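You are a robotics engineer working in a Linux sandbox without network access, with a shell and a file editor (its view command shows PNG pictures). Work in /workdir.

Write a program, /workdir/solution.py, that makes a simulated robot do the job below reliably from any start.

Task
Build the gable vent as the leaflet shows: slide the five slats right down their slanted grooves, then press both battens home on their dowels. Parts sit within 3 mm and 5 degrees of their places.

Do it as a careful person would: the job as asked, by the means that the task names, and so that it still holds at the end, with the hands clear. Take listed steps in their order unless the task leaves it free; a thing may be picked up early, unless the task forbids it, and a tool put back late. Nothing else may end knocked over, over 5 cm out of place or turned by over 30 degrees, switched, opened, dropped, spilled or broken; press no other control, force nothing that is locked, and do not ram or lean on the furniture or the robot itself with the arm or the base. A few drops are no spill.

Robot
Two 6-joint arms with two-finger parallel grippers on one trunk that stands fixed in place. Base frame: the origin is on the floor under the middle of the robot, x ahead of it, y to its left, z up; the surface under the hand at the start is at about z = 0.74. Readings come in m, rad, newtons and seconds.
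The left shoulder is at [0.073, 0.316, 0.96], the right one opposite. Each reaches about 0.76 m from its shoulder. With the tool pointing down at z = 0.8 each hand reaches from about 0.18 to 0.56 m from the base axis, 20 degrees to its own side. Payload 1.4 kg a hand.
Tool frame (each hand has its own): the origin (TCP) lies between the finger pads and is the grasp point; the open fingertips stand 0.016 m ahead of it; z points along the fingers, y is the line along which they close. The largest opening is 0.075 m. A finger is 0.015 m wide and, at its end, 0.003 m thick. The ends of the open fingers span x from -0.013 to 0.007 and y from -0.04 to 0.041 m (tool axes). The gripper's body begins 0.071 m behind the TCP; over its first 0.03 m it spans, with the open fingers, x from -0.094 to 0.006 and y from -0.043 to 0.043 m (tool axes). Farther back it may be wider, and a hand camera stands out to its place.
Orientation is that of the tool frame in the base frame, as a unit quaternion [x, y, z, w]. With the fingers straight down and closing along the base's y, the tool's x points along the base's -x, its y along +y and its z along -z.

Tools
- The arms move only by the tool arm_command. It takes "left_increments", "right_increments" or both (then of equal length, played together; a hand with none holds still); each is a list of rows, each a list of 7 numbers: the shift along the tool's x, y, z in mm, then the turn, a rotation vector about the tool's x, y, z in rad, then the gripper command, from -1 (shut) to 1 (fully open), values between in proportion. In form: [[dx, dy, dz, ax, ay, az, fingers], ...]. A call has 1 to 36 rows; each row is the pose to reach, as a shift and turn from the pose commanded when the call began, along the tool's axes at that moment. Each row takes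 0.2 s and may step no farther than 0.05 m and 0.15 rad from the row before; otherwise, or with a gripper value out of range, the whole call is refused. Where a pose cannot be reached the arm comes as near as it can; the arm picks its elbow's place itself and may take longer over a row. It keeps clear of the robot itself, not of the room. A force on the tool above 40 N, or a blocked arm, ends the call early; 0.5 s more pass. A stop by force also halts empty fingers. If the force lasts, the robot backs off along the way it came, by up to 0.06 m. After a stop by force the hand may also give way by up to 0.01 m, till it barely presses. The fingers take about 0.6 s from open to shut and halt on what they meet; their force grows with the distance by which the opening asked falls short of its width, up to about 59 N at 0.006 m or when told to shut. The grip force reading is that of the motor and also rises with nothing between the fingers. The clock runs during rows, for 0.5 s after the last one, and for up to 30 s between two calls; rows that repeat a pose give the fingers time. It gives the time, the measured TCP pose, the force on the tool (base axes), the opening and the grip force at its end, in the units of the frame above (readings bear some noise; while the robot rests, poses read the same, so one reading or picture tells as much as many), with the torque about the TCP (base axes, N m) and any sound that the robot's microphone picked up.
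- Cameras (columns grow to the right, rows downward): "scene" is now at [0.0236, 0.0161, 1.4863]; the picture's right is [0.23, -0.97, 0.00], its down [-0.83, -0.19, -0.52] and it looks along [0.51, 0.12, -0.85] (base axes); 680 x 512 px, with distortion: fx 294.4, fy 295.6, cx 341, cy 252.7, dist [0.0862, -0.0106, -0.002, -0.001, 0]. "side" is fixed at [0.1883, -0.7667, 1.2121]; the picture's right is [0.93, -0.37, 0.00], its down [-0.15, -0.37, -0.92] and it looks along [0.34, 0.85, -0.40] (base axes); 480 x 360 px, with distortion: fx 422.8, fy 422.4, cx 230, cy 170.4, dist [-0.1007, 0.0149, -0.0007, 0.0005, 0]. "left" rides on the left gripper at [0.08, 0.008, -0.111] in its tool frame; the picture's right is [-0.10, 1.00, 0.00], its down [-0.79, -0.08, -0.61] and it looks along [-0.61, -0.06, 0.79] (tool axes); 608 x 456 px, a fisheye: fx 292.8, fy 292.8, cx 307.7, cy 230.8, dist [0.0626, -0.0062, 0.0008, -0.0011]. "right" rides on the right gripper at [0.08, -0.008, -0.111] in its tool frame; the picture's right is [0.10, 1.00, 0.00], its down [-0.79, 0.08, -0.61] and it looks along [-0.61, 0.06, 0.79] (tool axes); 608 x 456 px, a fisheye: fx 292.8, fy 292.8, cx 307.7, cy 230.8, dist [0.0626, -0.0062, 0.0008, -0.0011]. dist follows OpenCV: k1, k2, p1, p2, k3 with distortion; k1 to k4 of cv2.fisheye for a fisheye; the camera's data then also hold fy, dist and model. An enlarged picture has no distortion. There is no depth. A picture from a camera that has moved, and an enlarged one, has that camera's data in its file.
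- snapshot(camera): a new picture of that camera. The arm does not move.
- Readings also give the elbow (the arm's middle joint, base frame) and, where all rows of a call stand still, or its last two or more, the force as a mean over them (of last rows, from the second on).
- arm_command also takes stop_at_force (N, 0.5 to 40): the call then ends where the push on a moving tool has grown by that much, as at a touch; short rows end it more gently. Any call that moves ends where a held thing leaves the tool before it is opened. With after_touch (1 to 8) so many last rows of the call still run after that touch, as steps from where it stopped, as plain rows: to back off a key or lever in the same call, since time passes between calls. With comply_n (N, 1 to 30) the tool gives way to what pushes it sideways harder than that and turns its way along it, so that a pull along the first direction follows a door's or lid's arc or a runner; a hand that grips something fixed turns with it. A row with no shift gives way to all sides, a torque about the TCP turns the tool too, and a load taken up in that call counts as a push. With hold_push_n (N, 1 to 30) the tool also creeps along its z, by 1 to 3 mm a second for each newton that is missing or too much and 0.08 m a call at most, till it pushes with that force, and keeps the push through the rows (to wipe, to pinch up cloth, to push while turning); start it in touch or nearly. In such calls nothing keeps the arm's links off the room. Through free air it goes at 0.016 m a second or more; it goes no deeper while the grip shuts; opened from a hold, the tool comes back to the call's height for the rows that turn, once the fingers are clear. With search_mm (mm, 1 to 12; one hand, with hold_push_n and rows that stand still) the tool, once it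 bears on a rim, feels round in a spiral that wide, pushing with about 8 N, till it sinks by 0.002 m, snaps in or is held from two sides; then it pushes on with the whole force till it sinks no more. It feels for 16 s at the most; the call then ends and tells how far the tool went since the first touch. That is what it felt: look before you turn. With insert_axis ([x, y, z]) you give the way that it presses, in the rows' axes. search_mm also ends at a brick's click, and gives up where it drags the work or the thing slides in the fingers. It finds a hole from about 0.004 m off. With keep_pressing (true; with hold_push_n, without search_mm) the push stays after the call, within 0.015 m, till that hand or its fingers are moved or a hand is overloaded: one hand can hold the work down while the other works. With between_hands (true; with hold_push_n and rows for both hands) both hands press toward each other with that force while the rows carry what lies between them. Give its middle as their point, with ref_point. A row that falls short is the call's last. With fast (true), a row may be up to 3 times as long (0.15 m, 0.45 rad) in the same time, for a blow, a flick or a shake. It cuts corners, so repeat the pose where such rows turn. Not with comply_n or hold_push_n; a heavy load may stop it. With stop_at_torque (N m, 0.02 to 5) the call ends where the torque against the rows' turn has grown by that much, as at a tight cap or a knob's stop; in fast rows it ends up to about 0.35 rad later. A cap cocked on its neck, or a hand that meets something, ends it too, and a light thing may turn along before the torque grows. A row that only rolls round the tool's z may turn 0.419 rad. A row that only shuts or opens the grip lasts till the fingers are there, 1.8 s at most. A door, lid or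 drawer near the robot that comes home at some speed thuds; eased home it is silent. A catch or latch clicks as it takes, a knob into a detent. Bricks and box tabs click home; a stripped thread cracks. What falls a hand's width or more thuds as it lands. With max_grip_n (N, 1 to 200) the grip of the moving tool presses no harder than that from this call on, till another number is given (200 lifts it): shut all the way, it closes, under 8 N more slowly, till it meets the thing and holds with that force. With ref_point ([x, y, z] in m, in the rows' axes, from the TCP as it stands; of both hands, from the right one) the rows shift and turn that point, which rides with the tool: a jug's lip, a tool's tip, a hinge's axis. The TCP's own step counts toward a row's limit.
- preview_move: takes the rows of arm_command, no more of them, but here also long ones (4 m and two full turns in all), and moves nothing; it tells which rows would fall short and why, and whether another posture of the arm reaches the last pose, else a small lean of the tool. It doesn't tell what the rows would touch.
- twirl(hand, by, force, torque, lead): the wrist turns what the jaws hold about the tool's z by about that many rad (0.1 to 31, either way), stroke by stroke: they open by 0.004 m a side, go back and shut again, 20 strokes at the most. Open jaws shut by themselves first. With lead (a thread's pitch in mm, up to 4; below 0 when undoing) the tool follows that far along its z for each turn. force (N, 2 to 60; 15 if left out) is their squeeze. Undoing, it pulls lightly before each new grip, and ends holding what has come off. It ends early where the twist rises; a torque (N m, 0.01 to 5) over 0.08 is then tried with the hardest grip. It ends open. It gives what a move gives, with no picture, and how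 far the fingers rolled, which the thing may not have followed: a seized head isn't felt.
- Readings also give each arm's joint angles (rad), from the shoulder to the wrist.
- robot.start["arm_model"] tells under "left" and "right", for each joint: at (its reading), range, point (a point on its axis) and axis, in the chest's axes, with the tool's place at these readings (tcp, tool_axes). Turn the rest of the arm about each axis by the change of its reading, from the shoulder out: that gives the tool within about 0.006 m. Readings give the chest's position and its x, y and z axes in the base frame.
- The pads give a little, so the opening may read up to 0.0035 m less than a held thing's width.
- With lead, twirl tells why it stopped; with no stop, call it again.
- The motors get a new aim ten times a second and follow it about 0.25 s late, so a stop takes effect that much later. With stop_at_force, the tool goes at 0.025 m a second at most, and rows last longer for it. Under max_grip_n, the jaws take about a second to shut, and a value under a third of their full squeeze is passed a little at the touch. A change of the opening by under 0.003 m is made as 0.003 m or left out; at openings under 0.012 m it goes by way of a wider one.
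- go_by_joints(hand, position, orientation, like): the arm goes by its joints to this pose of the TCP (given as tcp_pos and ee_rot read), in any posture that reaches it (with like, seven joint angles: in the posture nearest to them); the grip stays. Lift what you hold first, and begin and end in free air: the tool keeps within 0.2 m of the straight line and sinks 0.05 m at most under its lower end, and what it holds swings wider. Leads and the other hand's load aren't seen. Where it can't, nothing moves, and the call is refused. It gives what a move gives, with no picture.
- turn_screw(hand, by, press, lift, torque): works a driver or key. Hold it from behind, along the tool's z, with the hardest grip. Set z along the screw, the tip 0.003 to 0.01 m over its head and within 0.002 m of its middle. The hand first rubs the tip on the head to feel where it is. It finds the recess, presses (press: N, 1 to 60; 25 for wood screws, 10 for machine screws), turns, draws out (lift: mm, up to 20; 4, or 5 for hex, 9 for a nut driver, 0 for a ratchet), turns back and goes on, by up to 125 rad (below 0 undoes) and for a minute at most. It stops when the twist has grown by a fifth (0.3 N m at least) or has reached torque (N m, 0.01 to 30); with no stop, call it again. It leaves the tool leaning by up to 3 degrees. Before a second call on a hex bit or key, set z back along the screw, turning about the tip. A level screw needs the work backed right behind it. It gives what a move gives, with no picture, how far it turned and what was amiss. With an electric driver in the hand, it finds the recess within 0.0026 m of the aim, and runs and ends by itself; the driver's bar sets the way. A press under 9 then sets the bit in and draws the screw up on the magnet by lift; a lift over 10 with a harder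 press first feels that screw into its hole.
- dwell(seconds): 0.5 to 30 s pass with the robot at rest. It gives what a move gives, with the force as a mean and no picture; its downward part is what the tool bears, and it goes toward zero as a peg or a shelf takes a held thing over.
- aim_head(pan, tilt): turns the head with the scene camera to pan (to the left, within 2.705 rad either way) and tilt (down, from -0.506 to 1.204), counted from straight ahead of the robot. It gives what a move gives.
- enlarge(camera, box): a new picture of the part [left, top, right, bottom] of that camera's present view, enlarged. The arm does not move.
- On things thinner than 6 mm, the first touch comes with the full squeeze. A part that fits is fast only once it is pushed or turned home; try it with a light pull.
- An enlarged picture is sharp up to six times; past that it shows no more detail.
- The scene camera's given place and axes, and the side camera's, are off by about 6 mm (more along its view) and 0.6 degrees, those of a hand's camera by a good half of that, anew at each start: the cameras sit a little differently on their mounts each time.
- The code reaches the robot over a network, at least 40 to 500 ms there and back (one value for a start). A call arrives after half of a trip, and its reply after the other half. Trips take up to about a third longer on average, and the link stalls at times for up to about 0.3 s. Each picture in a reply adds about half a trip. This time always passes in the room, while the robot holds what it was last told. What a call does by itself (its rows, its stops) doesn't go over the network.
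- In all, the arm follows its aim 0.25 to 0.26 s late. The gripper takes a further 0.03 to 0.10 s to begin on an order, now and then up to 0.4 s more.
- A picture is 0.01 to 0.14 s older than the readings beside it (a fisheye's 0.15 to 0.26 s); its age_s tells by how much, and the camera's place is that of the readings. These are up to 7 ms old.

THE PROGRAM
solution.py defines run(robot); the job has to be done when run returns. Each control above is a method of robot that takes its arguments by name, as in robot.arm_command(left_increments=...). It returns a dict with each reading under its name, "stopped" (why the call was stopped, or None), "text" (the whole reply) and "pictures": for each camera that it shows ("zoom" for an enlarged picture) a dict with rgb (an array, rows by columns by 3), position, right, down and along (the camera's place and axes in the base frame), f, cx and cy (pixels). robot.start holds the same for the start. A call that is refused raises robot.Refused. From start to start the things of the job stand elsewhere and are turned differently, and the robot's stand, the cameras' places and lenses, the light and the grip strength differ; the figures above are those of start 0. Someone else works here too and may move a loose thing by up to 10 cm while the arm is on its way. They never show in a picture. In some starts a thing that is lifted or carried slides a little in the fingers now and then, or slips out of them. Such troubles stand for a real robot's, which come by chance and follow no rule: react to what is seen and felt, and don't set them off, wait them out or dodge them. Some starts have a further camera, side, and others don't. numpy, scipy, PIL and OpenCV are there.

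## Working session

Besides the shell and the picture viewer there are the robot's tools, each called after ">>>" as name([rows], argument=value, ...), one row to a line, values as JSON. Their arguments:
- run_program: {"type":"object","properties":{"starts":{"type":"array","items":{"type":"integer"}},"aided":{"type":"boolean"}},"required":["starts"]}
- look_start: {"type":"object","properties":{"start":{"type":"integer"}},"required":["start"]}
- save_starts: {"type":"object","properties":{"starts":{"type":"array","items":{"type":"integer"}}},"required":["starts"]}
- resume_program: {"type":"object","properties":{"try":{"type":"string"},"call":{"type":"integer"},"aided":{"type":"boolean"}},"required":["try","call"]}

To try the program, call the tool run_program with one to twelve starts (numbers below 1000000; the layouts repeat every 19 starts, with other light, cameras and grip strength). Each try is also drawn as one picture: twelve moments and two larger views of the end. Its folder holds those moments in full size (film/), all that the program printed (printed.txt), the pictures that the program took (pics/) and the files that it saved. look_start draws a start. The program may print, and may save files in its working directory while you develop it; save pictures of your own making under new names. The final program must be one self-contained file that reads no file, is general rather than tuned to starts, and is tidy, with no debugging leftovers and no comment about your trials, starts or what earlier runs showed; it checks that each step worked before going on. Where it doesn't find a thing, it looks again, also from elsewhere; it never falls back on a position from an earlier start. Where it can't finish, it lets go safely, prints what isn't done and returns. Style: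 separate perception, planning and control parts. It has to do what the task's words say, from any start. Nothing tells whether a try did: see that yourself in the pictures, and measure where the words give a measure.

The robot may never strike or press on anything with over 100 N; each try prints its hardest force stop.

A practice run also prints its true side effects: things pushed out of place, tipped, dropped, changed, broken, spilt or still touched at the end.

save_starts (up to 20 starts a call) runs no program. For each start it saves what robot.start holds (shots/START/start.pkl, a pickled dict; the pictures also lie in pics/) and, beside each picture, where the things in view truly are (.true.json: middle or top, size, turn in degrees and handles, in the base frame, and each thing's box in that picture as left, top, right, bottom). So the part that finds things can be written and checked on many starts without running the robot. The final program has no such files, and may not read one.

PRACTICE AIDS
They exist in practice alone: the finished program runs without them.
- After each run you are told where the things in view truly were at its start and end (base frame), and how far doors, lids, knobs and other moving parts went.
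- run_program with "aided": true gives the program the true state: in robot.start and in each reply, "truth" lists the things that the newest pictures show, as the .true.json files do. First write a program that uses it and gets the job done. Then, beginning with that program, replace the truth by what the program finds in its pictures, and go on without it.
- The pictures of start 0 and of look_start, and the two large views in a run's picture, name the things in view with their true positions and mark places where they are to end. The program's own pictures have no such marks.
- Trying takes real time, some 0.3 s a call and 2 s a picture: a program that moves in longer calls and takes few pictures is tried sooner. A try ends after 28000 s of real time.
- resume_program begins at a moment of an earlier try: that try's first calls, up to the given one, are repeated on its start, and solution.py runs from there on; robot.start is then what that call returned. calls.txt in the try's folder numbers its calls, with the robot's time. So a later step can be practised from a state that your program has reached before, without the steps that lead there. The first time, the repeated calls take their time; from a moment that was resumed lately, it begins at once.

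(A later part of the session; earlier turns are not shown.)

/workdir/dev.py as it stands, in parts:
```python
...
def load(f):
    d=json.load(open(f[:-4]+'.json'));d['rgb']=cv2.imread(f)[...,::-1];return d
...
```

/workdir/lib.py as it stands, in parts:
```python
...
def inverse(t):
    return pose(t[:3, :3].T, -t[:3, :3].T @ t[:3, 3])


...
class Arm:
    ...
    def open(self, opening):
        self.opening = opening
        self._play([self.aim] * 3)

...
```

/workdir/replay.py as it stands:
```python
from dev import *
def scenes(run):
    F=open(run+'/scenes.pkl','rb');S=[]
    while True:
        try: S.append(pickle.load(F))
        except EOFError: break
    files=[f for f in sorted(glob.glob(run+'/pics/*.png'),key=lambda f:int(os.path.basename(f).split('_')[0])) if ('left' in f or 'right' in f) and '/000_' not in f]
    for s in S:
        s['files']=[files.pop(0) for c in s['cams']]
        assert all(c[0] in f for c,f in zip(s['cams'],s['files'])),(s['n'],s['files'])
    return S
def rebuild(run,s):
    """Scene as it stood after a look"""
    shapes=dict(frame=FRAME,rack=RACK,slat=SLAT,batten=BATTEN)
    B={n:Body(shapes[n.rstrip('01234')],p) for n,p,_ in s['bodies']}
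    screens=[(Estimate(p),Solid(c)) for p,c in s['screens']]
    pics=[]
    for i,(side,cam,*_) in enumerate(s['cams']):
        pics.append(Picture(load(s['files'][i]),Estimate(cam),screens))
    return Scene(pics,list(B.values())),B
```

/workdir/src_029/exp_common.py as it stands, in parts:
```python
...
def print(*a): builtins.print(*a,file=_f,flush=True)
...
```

>>> run_program(starts=[100,101,102,103,104,105,106,107,108,109,110,111])

```text
start 100: the program ran to its end; ended at 619 s after 330 calls; force stops 0; side effects: none; picture: runs/031_start100/film.png
truly, at the start (base frame, m): vent frame middle [0.485, 0.008, 0.779], turned -97.0 degrees; cedar slat middle [0.385, 0.301, 0.787], turned -81.0 degrees; cedar slat middle [0.44, 0.31, 0.787], turned -81.0 degrees; cedar slat middle [0.494, 0.318, 0.787], turned -81.0 degrees; cedar slat middle [0.548, 0.327, 0.787], turned -81.0 degrees; cedar slat middle [0.602, 0.336, 0.787], turned -81.0 degrees; cedar batten middle [0.563, -0.25, 0.748], turned -80.0 degrees; cedar batten middle [0.579, -0.357, 0.748], turned -90.0 degrees; slat rack middle [0.494, 0.318, 0.757], turned -81.0 degrees
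truly, at the end (base frame, m): vent frame middle [0.492, -0.058, 0.779], turned -79.0 degrees; cedar slat middle [0.41, -0.073, 0.774], turned -79.0 degrees; cedar slat middle [0.456, -0.066, 0.774], turned -79.0 degrees; cedar slat middle [0.501, -0.056, 0.774], turned -79.0 degrees; cedar slat middle [0.546, -0.048, 0.774], turned -79.0 degrees; cedar slat middle [0.591, -0.039, 0.774], turned -79.0 degrees; cedar batten middle [0.47, 0.06, 0.812], turned -79.0 degrees; cedar batten middle [0.515, -0.176, 0.812], turned -79.0 degrees; slat rack middle [0.493, 0.318, 0.757], turned -81.0 degrees

start 101: the program ran to its end; ended at 648 s after 324 calls; force stops 0; side effects: none; picture: runs/031_start101/film.png
truly, at the start (base frame, m): vent frame middle [0.425, 0.009, 0.779], turned 80.0 degrees; cedar slat middle [0.432, 0.323, 0.787], turned -85.0 degrees; cedar slat middle [0.486, 0.327, 0.787], turned -85.0 degrees; cedar slat middle [0.541, 0.332, 0.787], turned -85.0 degrees; cedar slat middle [0.596, 0.336, 0.787], turned -85.0 degrees; cedar slat middle [0.651, 0.341, 0.787], turned -85.0 degrees; cedar batten middle [0.471, -0.215, 0.748], turned -93.0 degrees; cedar batten middle [0.509, -0.283, 0.748], turned 94.0 degrees; slat rack middle [0.541, 0.332, 0.757], turned -85.0 degrees
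truly, at the end (base frame, m): vent frame middle [0.361, -0.008, 0.779], turned -180.0 degrees; cedar slat middle [0.36, 0.076, 0.774], turned 0.0 degrees; cedar slat middle [0.36, 0.03, 0.774], turned 0.0 degrees; cedar slat middle [0.361, -0.016, 0.774], turned 0.0 degrees; cedar slat middle [0.361, -0.062, 0.774], turned 0.0 degrees; cedar slat middle [0.361, -0.108, 0.774], turned -180.0 degrees; cedar batten middle [0.241, -0.009, 0.812], turned 0.0 degrees; cedar batten middle [0.481, -0.008, 0.812], turned -180.0 degrees; slat rack middle [0.541, 0.33, 0.757], turned -86.0 degrees

start 102: the program ran to its end; ended at 737 s after 412 calls; force stops 0; side effects: none; picture: runs/031_start102/film.png
truly, at the start (base frame, m): vent frame middle [0.522, 0.113, 0.779], turned -96.0 degrees; cedar slat middle [0.422, 0.407, 0.787], turned -69.0 degrees; cedar slat middle [0.474, 0.427, 0.787], turned -69.0 degrees; cedar slat middle [0.525, 0.447, 0.787], turned -69.0 degrees; cedar slat middle [0.576, 0.467, 0.787], turned -69.0 degrees; cedar slat middle [0.628, 0.487, 0.787], turned -69.0 degrees; cedar batten middle [0.528, -0.12, 0.748], turned -94.0 degrees; cedar batten middle [0.502, -0.29, 0.748], turned 116.0 degrees; slat rack middle [0.525, 0.447, 0.757], turned -69.0 degrees
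truly, at the end (base frame, m): vent frame middle [0.434, -0.055, 0.779], turned -89.0 degrees; cedar slat middle [0.351, -0.055, 0.774], turned -89.0 degrees; cedar slat middle [0.397, -0.054, 0.774], turned -89.0 degrees; cedar slat middle [0.443, -0.054, 0.774], turned -89.0 degrees; cedar slat middle [0.489, -0.053, 0.774], turned -89.0 degrees; cedar slat middle [0.535, -0.052, 0.774], turned 91.0 degrees; cedar batten middle [0.436, -0.175, 0.812], turned -89.0 degrees; cedar batten middle [0.432, 0.065, 0.812], turned 91.0 degrees; slat rack middle [0.527, 0.448, 0.757], turned -69.0 degrees

start 103: the program ran to its end; ended at 582 s after 323 calls; force stops 0; side effects: none; picture: runs/031_start103/film.png
truly, at the start (base frame, m): vent frame middle [0.576, -0.021, 0.779], turned 6.0 degrees; cedar slat middle [0.407, 0.311, 0.787], turned -72.0 degrees; cedar slat middle [0.459, 0.328, 0.787], turned -72.0 degrees; cedar slat middle [0.511, 0.345, 0.787], turned -72.0 degrees; cedar slat middle [0.564, 0.363, 0.787], turned -72.0 degrees; cedar slat middle [0.616, 0.38, 0.787], turned -72.0 degrees; cedar batten middle [0.5, -0.251, 0.748], turned -88.0 degrees; cedar batten middle [0.523, -0.323, 0.748], turned 95.0 degrees; slat rack middle [0.511, 0.345, 0.757], turned -72.0 degrees
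truly, at the end (base frame, m): vent frame middle [0.529, -0.008, 0.779], turned -59.0 degrees; cedar slat middle [0.458, -0.051, 0.774], turned -59.0 degrees; cedar slat middle [0.496, -0.026, 0.774], turned -59.0 degrees; cedar slat middle [0.536, -0.003, 0.774], turned -59.0 degrees; cedar slat middle [0.576, 0.02, 0.774], turned -59.0 degrees; cedar slat middle [0.615, 0.045, 0.774], turned -59.0 degrees; cedar batten middle [0.468, 0.096, 0.812], turned -59.0 degrees; cedar batten middle [0.59, -0.111, 0.812], turned 121.0 degrees; slat rack middle [0.514, 0.346, 0.757], turned -72.0 degrees

start 104: the program ran to its end; ended at 585 s after 344 calls; force stops 0; side effects: none; picture: runs/031_start104/film.png
truly, at the start (base frame, m): vent frame middle [0.554, -0.067, 0.779], turned -68.0 degrees; cedar slat middle [0.413, 0.25, 0.787], turned -89.0 degrees; cedar slat middle [0.468, 0.25, 0.787], turned -89.0 degrees; cedar slat middle [0.523, 0.251, 0.787], turned -89.0 degrees; cedar slat middle [0.578, 0.252, 0.787], turned -89.0 degrees; cedar slat middle [0.633, 0.252, 0.787], turned -89.0 degrees; cedar batten middle [0.56, -0.3, 0.748], turned -82.0 degrees; cedar batten middle [0.52, -0.463, 0.748], turned -84.0 degrees; slat rack middle [0.523, 0.251, 0.757], turned -89.0 degrees
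truly, at the end (base frame, m): vent frame middle [0.484, -0.105, 0.779], turned -91.0 degrees; cedar slat middle [0.4, -0.105, 0.774], turned -91.0 degrees; cedar slat middle [0.446, -0.105, 0.774], turned -91.0 degrees; cedar slat middle [0.492, -0.105, 0.774], turned -91.0 degrees; cedar slat middle [0.538, -0.106, 0.774], turned -91.0 degrees; cedar slat middle [0.584, -0.107, 0.774], turned -91.0 degrees; cedar batten middle [0.485, 0.015, 0.812], turned -91.0 degrees; cedar batten middle [0.482, -0.225, 0.812], turned -91.0 degrees; slat rack middle [0.523, 0.251, 0.757], turned -89.0 degrees

start 105: the program ran to its end; ended at 662 s after 341 calls; force stops 0; side effects: none; picture: runs/031_start105/film.png
truly, at the start (base frame, m): vent frame middle [0.514, 0.029, 0.779], turned 78.0 degrees; cedar slat middle [0.368, 0.317, 0.787], turned -59.0 degrees; cedar slat middle [0.415, 0.346, 0.787], turned -59.0 degrees; cedar slat middle [0.462, 0.374, 0.787], turned -59.0 degrees; cedar slat middle [0.51, 0.402, 0.787], turned -59.0 degrees; cedar slat middle [0.557, 0.43, 0.787], turned -59.0 degrees; cedar batten middle [0.457, -0.205, 0.748], turned -74.0 degrees; cedar batten middle [0.584, -0.376, 0.748], turned -91.0 degrees; slat rack middle [0.462, 0.374, 0.757], turned -59.0 degrees
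truly, at the end (base frame, m): vent frame middle [0.38, 0.033, 0.779], turned -179.0 degrees; cedar slat middle [0.379, 0.117, 0.774], turned 1.0 degrees; cedar slat middle [0.38, 0.071, 0.774], turned 1.0 degrees; cedar slat middle [0.38, 0.025, 0.774], turned 1.0 degrees; cedar slat middle [0.38, -0.021, 0.774], turned 1.0 degrees; cedar slat middle [0.381, -0.067, 0.774], turned -179.0 degrees; cedar batten middle [0.26, 0.031, 0.812], turned 1.0 degrees; cedar batten middle [0.5, 0.035, 0.812], turned 1.0 degrees; slat rack middle [0.464, 0.375, 0.757], turned -59.0 degrees

start 106: the program ran to its end; ended at 517 s after 301 calls; force stops 0; side effects: none; picture: runs/031_start106/film.png
truly, at the start (base frame, m): vent frame middle [0.504, -0.128, 0.779], turned -81.0 degrees; cedar slat middle [0.415, 0.213, 0.787], turned -72.0 degrees; cedar slat middle [0.467, 0.23, 0.787], turned -72.0 degrees; cedar slat middle [0.519, 0.248, 0.787], turned -72.0 degrees; cedar slat middle [0.571, 0.265, 0.787], turned -72.0 degrees; cedar slat middle [0.624, 0.283, 0.787], turned -72.0 degrees; cedar batten middle [0.502, -0.34, 0.748], turned -79.0 degrees; cedar batten middle [0.523, -0.516, 0.748], turned 113.0 degrees; slat rack middle [0.519, 0.248, 0.757], turned -72.0 degrees
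truly, at the end (base frame, m): vent frame middle [0.507, -0.13, 0.779], turned -80.0 degrees; cedar slat middle [0.424, -0.143, 0.774], turned -80.0 degrees; cedar slat middle [0.47, -0.137, 0.774], turned -80.0 degrees; cedar slat middle [0.515, -0.128, 0.774], turned -80.0 degrees; cedar slat middle [0.56, -0.121, 0.774], turned -80.0 degrees; cedar slat middle [0.606, -0.113, 0.774], turned -80.0 degrees; cedar batten middle [0.527, -0.248, 0.812], turned -80.0 degrees; cedar batten middle [0.486, -0.012, 0.812], turned 100.0 degrees; slat rack middle [0.52, 0.249, 0.757], turned -71.0 degrees

start 107: the program ran to its end; ended at 637 s after 306 calls; force stops 0; side effects: none; picture: runs/031_start107/film.png
truly, at the start (base frame, m): vent frame middle [0.527, -0.114, 0.779], turned 84.0 degrees; cedar slat middle [0.415, 0.244, 0.787], turned -114.0 degrees; cedar slat middle [0.465, 0.222, 0.787], turned -114.0 degrees; cedar slat middle [0.516, 0.2, 0.787], turned -114.0 degrees; cedar slat middle [0.566, 0.178, 0.787], turned -114.0 degrees; cedar slat middle [0.616, 0.156, 0.787], turned -114.0 degrees; cedar batten middle [0.526, -0.291, 0.748], turned -90.0 degrees; cedar batten middle [0.528, -0.438, 0.748], turned -91.0 degrees; slat rack middle [0.516, 0.2, 0.757], turned -114.0 degrees
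truly, at the end (base frame, m): vent frame middle [0.398, -0.102, 0.779], turned -180.0 degrees; cedar slat middle [0.398, -0.019, 0.774], turned -180.0 degrees; cedar slat middle [0.398, -0.065, 0.774], turned -180.0 degrees; cedar slat middle [0.398, -0.111, 0.774], turned 0.0 degrees; cedar slat middle [0.398, -0.157, 0.774], turned 0.0 degrees; cedar slat middle [0.398, -0.203, 0.774], turned 0.0 degrees; cedar batten middle [0.278, -0.103, 0.812], turned 0.0 degrees; cedar batten middle [0.518, -0.102, 0.812], turned 0.0 degrees

start 108: the program ran to its end; ended at 701 s after 341 calls; force stops 0; side effects: none; picture: runs/031_start108/film.png
truly, at the start (base frame, m): vent frame middle [0.463, 0.014, 0.779], turned -84.0 degrees; cedar slat middle [0.414, 0.326, 0.787], turned -97.0 degrees; cedar slat middle [0.469, 0.32, 0.787], turned -97.0 degrees; cedar slat middle [0.523, 0.313, 0.787], turned -97.0 degrees; cedar slat middle [0.578, 0.307, 0.787], turned -97.0 degrees; cedar slat middle [0.632, 0.3, 0.787], turned -97.0 degrees; cedar batten middle [0.481, -0.168, 0.748], turned -91.0 degrees; cedar batten middle [0.57, -0.257, 0.748], turned -94.0 degrees; slat rack middle [0.523, 0.313, 0.757], turned -97.0 degrees
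truly, at the end (base frame, m): vent frame middle [0.423, -0.208, 0.779], turned -92.0 degrees; cedar slat middle [0.34, -0.204, 0.774], turned -92.0 degrees; cedar slat middle [0.386, -0.205, 0.774], turned -92.0 degrees; cedar slat middle [0.432, -0.207, 0.774], turned -92.0 degrees; cedar slat middle [0.478, -0.209, 0.774], turned -92.0 degrees; cedar slat middle [0.524, -0.21, 0.774], turned -92.0 degrees; cedar batten middle [0.427, -0.088, 0.812], turned -92.0 degrees; cedar batten middle [0.419, -0.328, 0.812], turned -92.0 degrees; slat rack middle [0.524, 0.312, 0.757], turned -96.0 degrees

start 109: the program ran to its end; ended at 621 s after 333 calls; force stops 0; side effects: none; picture: runs/031_start109/film.png
truly, at the start (base frame, m): vent frame middle [0.512, 0.085, 0.779], turned -88.0 degrees; cedar slat middle [0.36, 0.353, 0.787], turned -75.0 degrees; cedar slat middle [0.414, 0.367, 0.787], turned -75.0 degrees; cedar slat middle [0.467, 0.382, 0.787], turned -75.0 degrees; cedar slat middle [0.52, 0.396, 0.787], turned -75.0 degrees; cedar slat middle [0.573, 0.411, 0.787], turned -75.0 degrees; cedar batten middle [0.553, -0.124, 0.748], turned 85.0 degrees; cedar batten middle [0.49, -0.307, 0.748], turned 101.0 degrees; slat rack middle [0.467, 0.382, 0.757], turned -75.0 degrees
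truly, at the end (base frame, m): vent frame middle [0.436, -0.091, 0.779], turned -89.0 degrees; cedar slat middle [0.352, -0.092, 0.774], turned -89.0 degrees; cedar slat middle [0.398, -0.091, 0.774], turned -89.0 degrees; cedar slat middle [0.444, -0.09, 0.774], turned -89.0 degrees; cedar slat middle [0.49, -0.09, 0.774], turned -89.0 degrees; cedar slat middle [0.536, -0.089, 0.774], turned 91.0 degrees; cedar batten middle [0.437, -0.211, 0.812], turned 91.0 degrees; cedar batten middle [0.433, 0.029, 0.813], turned 91.0 degrees; slat rack middle [0.465, 0.382, 0.757], turned -75.0 degrees

start 110: the program ran to its end; ended at 687 s after 360 calls; force stops 0; side effects: none; picture: runs/031_start110/film.png
truly, at the start (base frame, m): vent frame middle [0.557, -0.111, 0.779], turned 77.0 degrees; cedar slat middle [0.397, 0.252, 0.787], turned -104.0 degrees; cedar slat middle [0.45, 0.238, 0.787], turned -104.0 degrees; cedar slat middle [0.503, 0.224, 0.787], turned -104.0 degrees; cedar slat middle [0.557, 0.211, 0.787], turned -104.0 degrees; cedar slat middle [0.61, 0.197, 0.787], turned -104.0 degrees; cedar batten middle [0.553, -0.333, 0.748], turned -89.0 degrees; cedar batten middle [0.578, -0.54, 0.748], turned -41.0 degrees; slat rack middle [0.503, 0.224, 0.757], turned -104.0 degrees
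truly, at the end (base frame, m): vent frame middle [0.44, -0.121, 0.779], turned 179.0 degrees; cedar slat middle [0.441, -0.037, 0.774], turned -1.0 degrees; cedar slat middle [0.44, -0.083, 0.774], turned -1.0 degrees; cedar slat middle [0.44, -0.129, 0.774], turned -1.0 degrees; cedar slat middle [0.439, -0.175, 0.774], turned -1.0 degrees; cedar slat middle [0.439, -0.221, 0.774], turned 179.0 degrees; cedar batten middle [0.32, -0.119, 0.812], turned -1.0 degrees; cedar batten middle [0.56, -0.123, 0.812], turned -1.0 degrees; slat rack middle [0.512, 0.223, 0.757], turned -105.0 degrees

start 111: the program ran to its end; ended at 602 s after 332 calls; force stops 0; side effects: none; picture: runs/031_start111/film.png
truly, at the start (base frame, m): vent frame middle [0.497, 0.042, 0.779], turned 14.0 degrees; cedar slat middle [0.402, 0.376, 0.787], turned -85.0 degrees; cedar slat middle [0.457, 0.381, 0.787], turned -85.0 degrees; cedar slat middle [0.512, 0.387, 0.787], turned -85.0 degrees; cedar slat middle [0.567, 0.392, 0.787], turned -85.0 degrees; cedar slat middle [0.621, 0.397, 0.787], turned -85.0 degrees; cedar batten middle [0.514, -0.185, 0.748], turned -89.0 degrees; cedar batten middle [0.509, -0.325, 0.748], turned 92.0 degrees; slat rack middle [0.512, 0.387, 0.757], turned -85.0 degrees
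truly, at the end (base frame, m): vent frame middle [0.487, 0.027, 0.779], turned -70.0 degrees; cedar slat middle [0.408, 0.0, 0.774], turned -70.0 degrees; cedar slat middle [0.452, 0.015, 0.774], turned -70.0 degrees; cedar slat middle [0.495, 0.031, 0.774], turned -70.0 degrees; cedar slat middle [0.538, 0.046, 0.774], turned -70.0 degrees; cedar slat middle [0.582, 0.061, 0.774], turned 110.0 degrees; cedar batten middle [0.527, -0.086, 0.812], turned -70.0 degrees; cedar batten middle [0.447, 0.141, 0.812], turned 110.0 degrees; slat rack middle [0.515, 0.388, 0.757], turned -85.0 degrees
```

```bash
cd /workdir; cat runs/031*/printed.txt | head; ls runs/031_start100; cat t26.py | head -40; for r in 019 020 021 022 023 024 027 029 030; do echo -n "$r: $(ls -d runs/${r}_* | wc -l) starts; "; grep -h "left the tool" runs/${r}_*/out.txt | wc -l; done
```

```text
calls.txt
film
film.png
pics
printed.txt
solution.py
import glob,re,sys,numpy as np,collections
from scipy.spatial.transform import Rotation as R
C=collections.defaultdict(lambda:[0,0,[]])
for d in sorted(glob.glob('runs/0[12]*')+glob.glob('runs/0[3-9]*')):
    try: L=[l for l in open(d+'/out.txt') if 'preview' not in l]
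    except: continue
    for i,l in enumerate(L):
        m=re.match(r'#(\d+) take (batten|slat) \[(.*)\]',l)
        if not m: continue
        v=np.array(m[3].split(),float);M=R.from_rotvec(v[3:],degrees=True).as_matrix();z=M[:,2]
        lean=round(abs(np.degrees(np.arctan2(z[0],-z[2]))));slant=round(abs(np.degrees(np.arcsin(z[1]))))
        heel=np.sign(round(M[2,0],2))
        res='ok'
        for k in L[i+1:]:
            if 'left the tool' in k or 'lost its load' in k: res='slip';break
            if 'INJECTED DROP' in k or 'not where it was' in k or 'in the way' in k: res=None;break
            if 'entered' in k or ' take ' in k: break
        if res:
            c=C[m[2],lean*heel,slant>1];c[0]+=1
            if res=='slip': c[1]+=1;c[2].append(d[5:]+'#'+m[1])
for k in sorted(C): print(k,C[k])
019: 1 starts; 0
020: 4 starts; 0
021: 4 starts; 0
022: 1 starts; 0
023: 6 starts; 1
024: 10 starts; 0
027: 12 starts; 4
029: 12 starts; 4
030: 10 starts; 2grep: runs/019_*/out.txt: No such file or directory
```

```bash
cd /workdir; python3 t26.py | cut -c1-250; for f in runs/02[3479]_*/out.txt runs/030*/out.txt; do grep -v preview $f | grep -A14 "left the tool" | grep -E "left the tool|find |places" | cut -c1-110 | sed "s|^|$(echo $f | cut -d/ -f2) |"; done | cut -c1-150
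```

```text
('batten', np.float64(-24.0), False) [74, 6, ['025_start47#404', '027_start4#254', '028_start4#236', '029_start62#231', '029_start66#235', '030_start71#300']]
('batten', np.float64(-12.0), False) [31, 2, ['028_start4#277', '030_start71#265']]
('batten', np.float64(0.0), False) [6, 0, []]
('batten', np.float64(0.0), True) [1, 0, []]
('batten', np.float64(24.0), False) [1, 0, []]
('batten', np.float64(24.0), True) [4, 3, ['027_start53#290', '027_start53#312', '027_start53#331']]
('slat', np.float64(-20.0), False) [18, 0, []]
('slat', np.float64(-10.0), False) [88, 1, ['028_start46#90']]
('slat', np.float64(0.0), False) [168, 0, []]
('slat', np.float64(0.0), True) [2, 0, []]
('slat', np.float64(10.0), True) [5, 0, []]
023_start29 #232   ! arm_command stopped in row 5 (right hand): the held thing left the tool; the commanded pose is now th
027_start4 #263   ! arm_command stopped in row 11 (right hand): the held thing left the tool; the commanded pose is now t
027_start4 #272 find batten0@(512,-347,748|0.2) 0.954 [0.95 0.63 0.58 0.54 0.53]
027_start4 #285 find batten0@(515,-259,748|-2.6) 0.939 [0.94 0.55 0.69 0.47 0.57]
027_start53 #303   ! arm_command stopped in row 4 (right hand): the held thing left the tool; the commanded pose is now th
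027_start53 #312 find batten1@(574,-507,748|52.8) 0.945 [0.95 0.62 0.68 0.61 0.63]
027_start53 #323   ! arm_command stopped in row 8 (right hand): the held thing left the tool; the commanded pose is now th
027_start53 #331 find batten1@(577,-506,748|51.7) 0.947 [0.95 0.62 0.63 0.6 0.63]
027_start53 #341   ! arm_command stopped in row 14 (right hand): the held thing left the tool; the commanded pose is now t
027_start53 #350 find batten1@(516,-458,748|50.4) 0.949 [0.95 0.67 0.72 0.61 0.69]
029_start62 #32   ! arm_command stopped in row 5 (right hand): the held thing left the tool; the commanded pose is now the
029_start62 #40 find frame@(483,-2,804|-96.2) 0.953 [0.88 0.95 0.43 0.37 0.49 0.48 0.34 0.34 0.56 0.53]
029_start62 #241   ! arm_command stopped in row 10 (right hand): the held thing left the tool; the commanded pose is now t
029_start62 #251 find batten0@(563,-246,748|16.6) 0.959 [0.96 0.59 0.52 0.53 0.4]
029_start64 #30   ! arm_command stopped in row 10 (left hand): the held thing left the tool; the commanded pose is now the
029_start64 #38 find frame@(507,116,804|-96.4) 0.957 [0.89 0.96 0.47 0.53 0.63 0.59 0.47 0.49 0.4 0.39]
029_start66 #245   ! arm_command stopped in row 7 (right hand): the held thing left the tool; the commanded pose is now th
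029_start66 #255 find batten0@(551,-294,748|9.0) 0.966 [0.97 0.65 0.59 0.55 0.51]
030_start71 #274   ! arm_command stopped in row 8 (right hand): the held thing left the tool; the commanded pose is now th
030_start71 #284 find batten0@(485,-265,748|9.3) 0.946 [0.95 0.6 0.46 0.51 0.45]
030_start71 #314   ! arm_command stopped in row 11 (right hand): the held thing left the tool; the commanded pose is now t
030_start71 #321 find frame@(442,-81,804|-91.3) 0.855 [0.86 0.5 0.55 0.49 0.6]
030_start71 #321 find batten0@(480,-31,748|0.9) 0.665 [0.67 0.47 0.3 0.59 0.33]
030_start71 #321 places batten0@(491,-77,800|-1.4) [  0.    0.  800.3  -1.1  -2.1  -0. ] [0.7 0.89 0.78 0.81 0.68 0.83 0.9
```

```bash
cd /workdir; cat t31.py; python3 t31.py 2>&1 | tail -40 | cut -c1-200
```

```text
from replay import *
import sys
N=0
for run in sorted(sum([glob.glob('runs/'+a+'*') for a in sys.argv[1:]],[])):
    F=open(run+'/scenes.pkl','rb');S=[]
    while True:
        try: S.append(pickle.load(F))
        except EOFError: break
    out={}
    for s in S:
        for n,p,b in s['bodies']:
            if b=='hand' and n[0]=='s':
                for c in s['cams']:
                    if c[0]=='left':
                        t=inverse(p)@c[2];z=t[:3,2]
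                        out.setdefault(n,[]).append((t[0,3]*1e3,t[2,3]*1e3,np.degrees(np.arctan2(z[0],-z[2]))))
    txt=[]
    for n,v in out.items():
        v=np.array(v);N+=1
        d=np.array([v[0,0]-30*round(v[0,0]/30),v[0,1]-31,v[0,2]-10*round(v[0,2]/10)]);later=v[-1]-v[0]
        if np.abs(d[:2]).max()>4.5 or np.abs(later[:2]).max()>3.5: txt.append('%s(%.0f,%.0f,%.0f)'%(n[-1],*d)+('+(%.0f,%.0f,%.0f)'%tuple(later) if np.abs(later[:2]).max()>3.5 else ''))
    print(run[5:],*txt,end=' ; ')
print(N)
0
```

```bash
cd /workdir; cat > t34.py <<'E'
from replay import *
import sys
N=0
for run in sorted(sum([glob.glob('runs/'+a+'*') for a in sys.argv[1:]],[])):
    F=open(run+'/scenes.pkl','rb');S=[]
    while True:
        try: S.append(pickle.load(F))
        except EOFError: break
    out=[];prev=None
    for s in S:
        cur=None
        for n,p,b in s['bodies']:
            if b=='hand' and n[0]=='b':
                cur=n
                for c in s['cams']:
                    if c[0]=='right':
                        t=inverse(p)@c[2];z=t[:3,2]
                        if cur!=prev: out.append((t[0,3]*1e3,t[2,3]*1e3,np.degrees(np.arctan2(z[0],-z[2]))))
        prev=cur
    print(run[5:],*['(%.0f,%.0f,%.0f)'%o for o in out],end=' ; ')
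E
python3 t34.py 029 030; echo; python3 t31.py 029 030
```

```text
029_start57 (-31,9,24) (1,12,25) ; 029_start58 (-2,11,12) (0,13,24) ; 029_start59 (-2,9,24) (-2,9,12) ; 029_start60 (-29,10,24) (0,10,24) ; 029_start61 (1,9,12) (-33,10,24) ; 029_start62 (-2,10,24) (-1,11,12) ; 029_start63 (-1,9,24) (-0,7,1) ; 029_start64 (-1,8,12) (-0,12,24) ; 029_start65 (-4,9,24) (-2,9,12) ; 029_start66 (-30,10,25) (-2,8,12) ; 029_start67 (-1,7,0) (-1,10,24) ; 029_start68 (-0,9,12) (-3,10,25) ; 030_start33 (-2,11,24) (-1,10,12) ; 030_start41 (-0,9,24) (-31,10,24) ; 030_start43 (-2,10,24) (-2,9,12) ; 030_start57 (-29,10,25) (4,11,25) ; 030_start61 (0,10,12) (-30,11,25) ; 030_start65 (-1,9,25) (-2,10,12) ; 030_start67 (-1,9,0) (-30,10,24) ; 030_start69 (28,9,13) (3,10,24) ; 030_start70 (-1,9,24) (-59,10,25) ; 030_start71 (-1,11,24) (2,7,24) ; 
029_start57 ; 029_start58 2(-1,5,-1) ; 029_start59 ; 029_start60 0(2,1,0)+(1,-4,-1) ; 029_start61 ; 029_start62 ; 029_start63 ; 029_start64 4(-1,6,-0) 2(0,6,-1) 1(-0,5,-1) ; 029_start65 ; 029_start66 ; 029_start67 ; 029_start68 4(-1,1,0)+(-1,5,2) 3(-2,1,-0)+(-2,5,-1) 2(-1,8,-0) ; 030_start33 ; 030_start41 4(2,-1,0)+(-1,-5,-1) 0(2,-0,0)+(3,-5,-1) ; 030_start43 ; 030_start57 ; 030_start61 ; 030_start65 ; 030_start67 3(-14,-0,-0)+(-15,1,-0) ; 030_start69 ; 030_start70 ; 030_start71 ; 110
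```

```bash
cd /workdir; cat inj2.py; for f in runs/02[34679]_*/out.txt runs/030*/out.txt; do echo -n "$(grep -c 'snap' $f) "; done; echo; grep -h "heard" runs/0[23]*/out.txt | sed 's/.*heard/heard/' | sort | uniq -c | sort -rn | head; python3 - <<'E'
import json,glob
f=glob.glob('shots/0/pics/*scene.true.json')[0];print([t for t in json.load(open(f))['things']][:2])
E
grep -n "fallen\|ASKEW" src/*.py | cut -c1-170
```

```text
# ---- fault injection (development only): battens fall on their way
_cnt=[0];_rng=np.random.default_rng()
_travel=Arm.travel
def _travel2(self,path):
    if self.load is not None and self.load.shape is BATTEN:
        _cnt[0]+=1
        if _cnt[0] in(1,2,4,5):
            u=_rng.uniform(.35,1.);k=int(u*len(path));P=[self.joints,*path];k=min(k,len(path)-1)
            _travel(self,list(path[:k])+[P[k]+(u*len(path)-k)*(P[k+1]-P[k])])
            note('INJECTED DROP',u,self.load)
            self.open(self.gap+14*MM);load,self.load=self.load,None
            self.glide(self.pose@shift(z=-25*MM));self.close();self.load=load
            truths('batten');raise Setback('injected')
    return _travel(self,path)
Arm.travel=_travel2
0 2 0 0 2 2 2 2 2 2 2 2 2 2 2 2 2 2 2 2 2 2 2 2 2 2 1 2 2 2 1 2 2 2 2 2 2 2 2 2 2 2 2 2 2 2 2 2 2 2 2 2 2 1 
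    110 heard: snap
      8 heard: thud
      1 heard: thud, thud
[{'name': 'vent frame', 'centre': [0.522, 0.093, 0.779], 'size': [0.254, 0.305, 0.078], 'yaw': -77.0, 'tilt': 0, 'foot_top_z': [0.74, 0.818], 'box': [302, 187, 393, 287]}, {'name': 'cedar slat', 'centre': [0.367, 0.411, 0.787], 'size': [0.228, 0.01, 0.07], 'yaw': -75.0, 'tilt': 0, 'foot_top_z': [0.752, 0.822], 'box': [175, 245, 270, 264]}]
src/f_bench.py:11:ASKEW = (6 * MM, 6 * MM, 10 * MM, 5 * DEG, 7 * DEG, 2 * DEG)
src/f_bench.py:34:        self.fallen = None   # a batten that has fallen and is not known to lie flat on the bench
src/f_bench.py:87:        self.fallen = None if part is self.fallen else self.fallen
src/f_bench.py:98:        """Notes that a load has fallen: it is taken to lie below the hand until it has been found."""
src/f_bench.py:100:        self.fallen = part if part.shape is BATTEN else self.fallen
src/f_bench.py:170:        if root is self.fallen:
src/f_bench.py:175:        """Seeks a fallen slat in the rack's empty slots and in the next groove."""
src/f_bench.py:182:        """Seeks a fallen batten flat on the bench, and then on top of other things or leaning on them."""
src/f_bench.py:185:            self.fallen = None
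src/f_bench.py:189:        places = [(None, flat(x, y, BATTEN_Z + rise, yaw), ASKEW) for rise in np.array([8, 38, 68]) * MM for x, y, yaw
src/h_grips.py:141:    def fallen_hold(self, stiles):
src/h_grips.py:143:        batten, frame = self.bench.fallen, self.bench.frame.pose[None]
src/i_skills.py:78:        self.bench.inspect([arm], root, [(root, ASKEW if root is self.bench.fallen else NUDGED)])
src/j_job.py:74:        if self.bench.fallen is not None:
src/j_job.py:75:            return self.skills.take(self.rig.right, self.bench.fallen, self.planner.fallen_hold(stiles), BATTEN_SIZE, 60 * MM)
```

```bash
cd /workdir; for f in runs/02[34679]_*/out.txt; do n=$(grep -c 'snap' $f); if [ $n != 2 ]; then echo "== $f $n"; [ $n = 1 ] && grep -v preview $f | grep -E "entered|press|heard|heights|truth cedar batten|  ! " | tail -22 | cut -c1-150; fi; done
```

```text
== runs/023_start22/out.txt 0
== runs/023_start29/out.txt 0
== runs/023_start31/out.txt 0
== runs/027_start4/out.txt 1
#181 heights [-0. -0.] 0.944 25.2
#218 entered [-0.4  0.8 53.6 -0.4  0.6 54.5]
#223 heights [ 0.   0.5] 0.986 24.8
#247 entered [ 0.2 -0.1  6.7  0.2  0.1  5.7]
#247    truth cedar batten [0.512, -0.152, 0.818] -80 0
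#247    truth cedar batten [0.522, -0.387, 0.748] 88 0
#248   ! arm_command None heard: snap
#248 press [ -0.  -0. -20.] [  1.4   0.2  17.1] 30.9
#254 heights [ 0.6 -0.1] 0.895 60.7
#254    truth cedar batten [0.512, -0.152, 0.812] -80 0
#254    truth cedar batten [0.522, -0.387, 0.748] 88 0
#263   ! arm_command stopped in row 11 (right hand): the held thing left the tool; the commanded pose is now the measured one
#310 entered [-0.   0.5  0.2 -0.   0.2  0.4]
#310    truth cedar batten [0.512, -0.152, 0.812] -80 0
#310    truth cedar batten [0.471, 0.085, 0.812] -80 180
#311 press [ -0.  -0. -20.] [  0.4   0.2  19.9] 30.9
#313 press [ -0.  -0. -28.] [-3.  -2.8 22.5] 30.9
#315   ! arm_command stopped in row 21 (right hand): the arm was blocked; the commanded pose is now the measured one
#315 press [ -0.  -0. -35.] [-5.  -6.7  5.1] 31.1
#321 heights [-0.2  0.3] 0.865 66.1
#321    truth cedar batten [0.512, -0.152, 0.812] -80 0
#321    truth cedar batten [0.471, 0.085, 0.812] -80 180
== runs/027_start53/out.txt 1
#281 entered [ 0.5  1.2  9.6  0.6  0.8  4.2]
#281    truth cedar batten [0.325, -0.123, 0.818] 0 0
#281    truth cedar batten [0.578, -0.54, 0.748] -41 0
#282 press [ -0.  -0. -20.] [-0.5  1.3 17.5] 31
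#284   ! arm_command None heard: snap
#284 press [ -0.  -0. -28.] [  0.7   0.4  20.2] 31
#290 heights [ 3.1  0.7] 0.802 45.2
#290    truth cedar batten [0.325, -0.123, 0.812] 0 0
#290    truth cedar batten [0.578, -0.54, 0.748] -41 0
#303   ! arm_command stopped in row 4 (right hand): the held thing left the tool; the commanded pose is now the measured one
#323   ! arm_command stopped in row 8 (right hand): the held thing left the tool; the commanded pose is now the measured one
#341   ! arm_command stopped in row 14 (right hand): the held thing left the tool; the commanded pose is now the measured one
#390 entered [-0.  -0.4  1.1 -0.   0.1  1.5]
#390    truth cedar batten [0.324, -0.166, 0.812] 0 0
#390    truth cedar batten [0.564, -0.167, 0.812] 180 180
#391 press [ -0.  -0. -20.] [ 1.6 -0.1 18.8] 31.3
#393 press [ -0.  -0. -28.] [  1.1   1.5  23.5] 31.3
#395   ! arm_command stopped in row 20 (right hand): the arm was blocked; the commanded pose is now the measured one
#395 press [ -0.  -0. -35.] [-2.9  0.9  0.4] 31.3
#401 heights [-0.2 -0.1] 0.895 48.2
#401    truth cedar batten [0.324, -0.166, 0.812] 0 0
#401    truth cedar batten [0.564, -0.167, 0.812] 180 180
```

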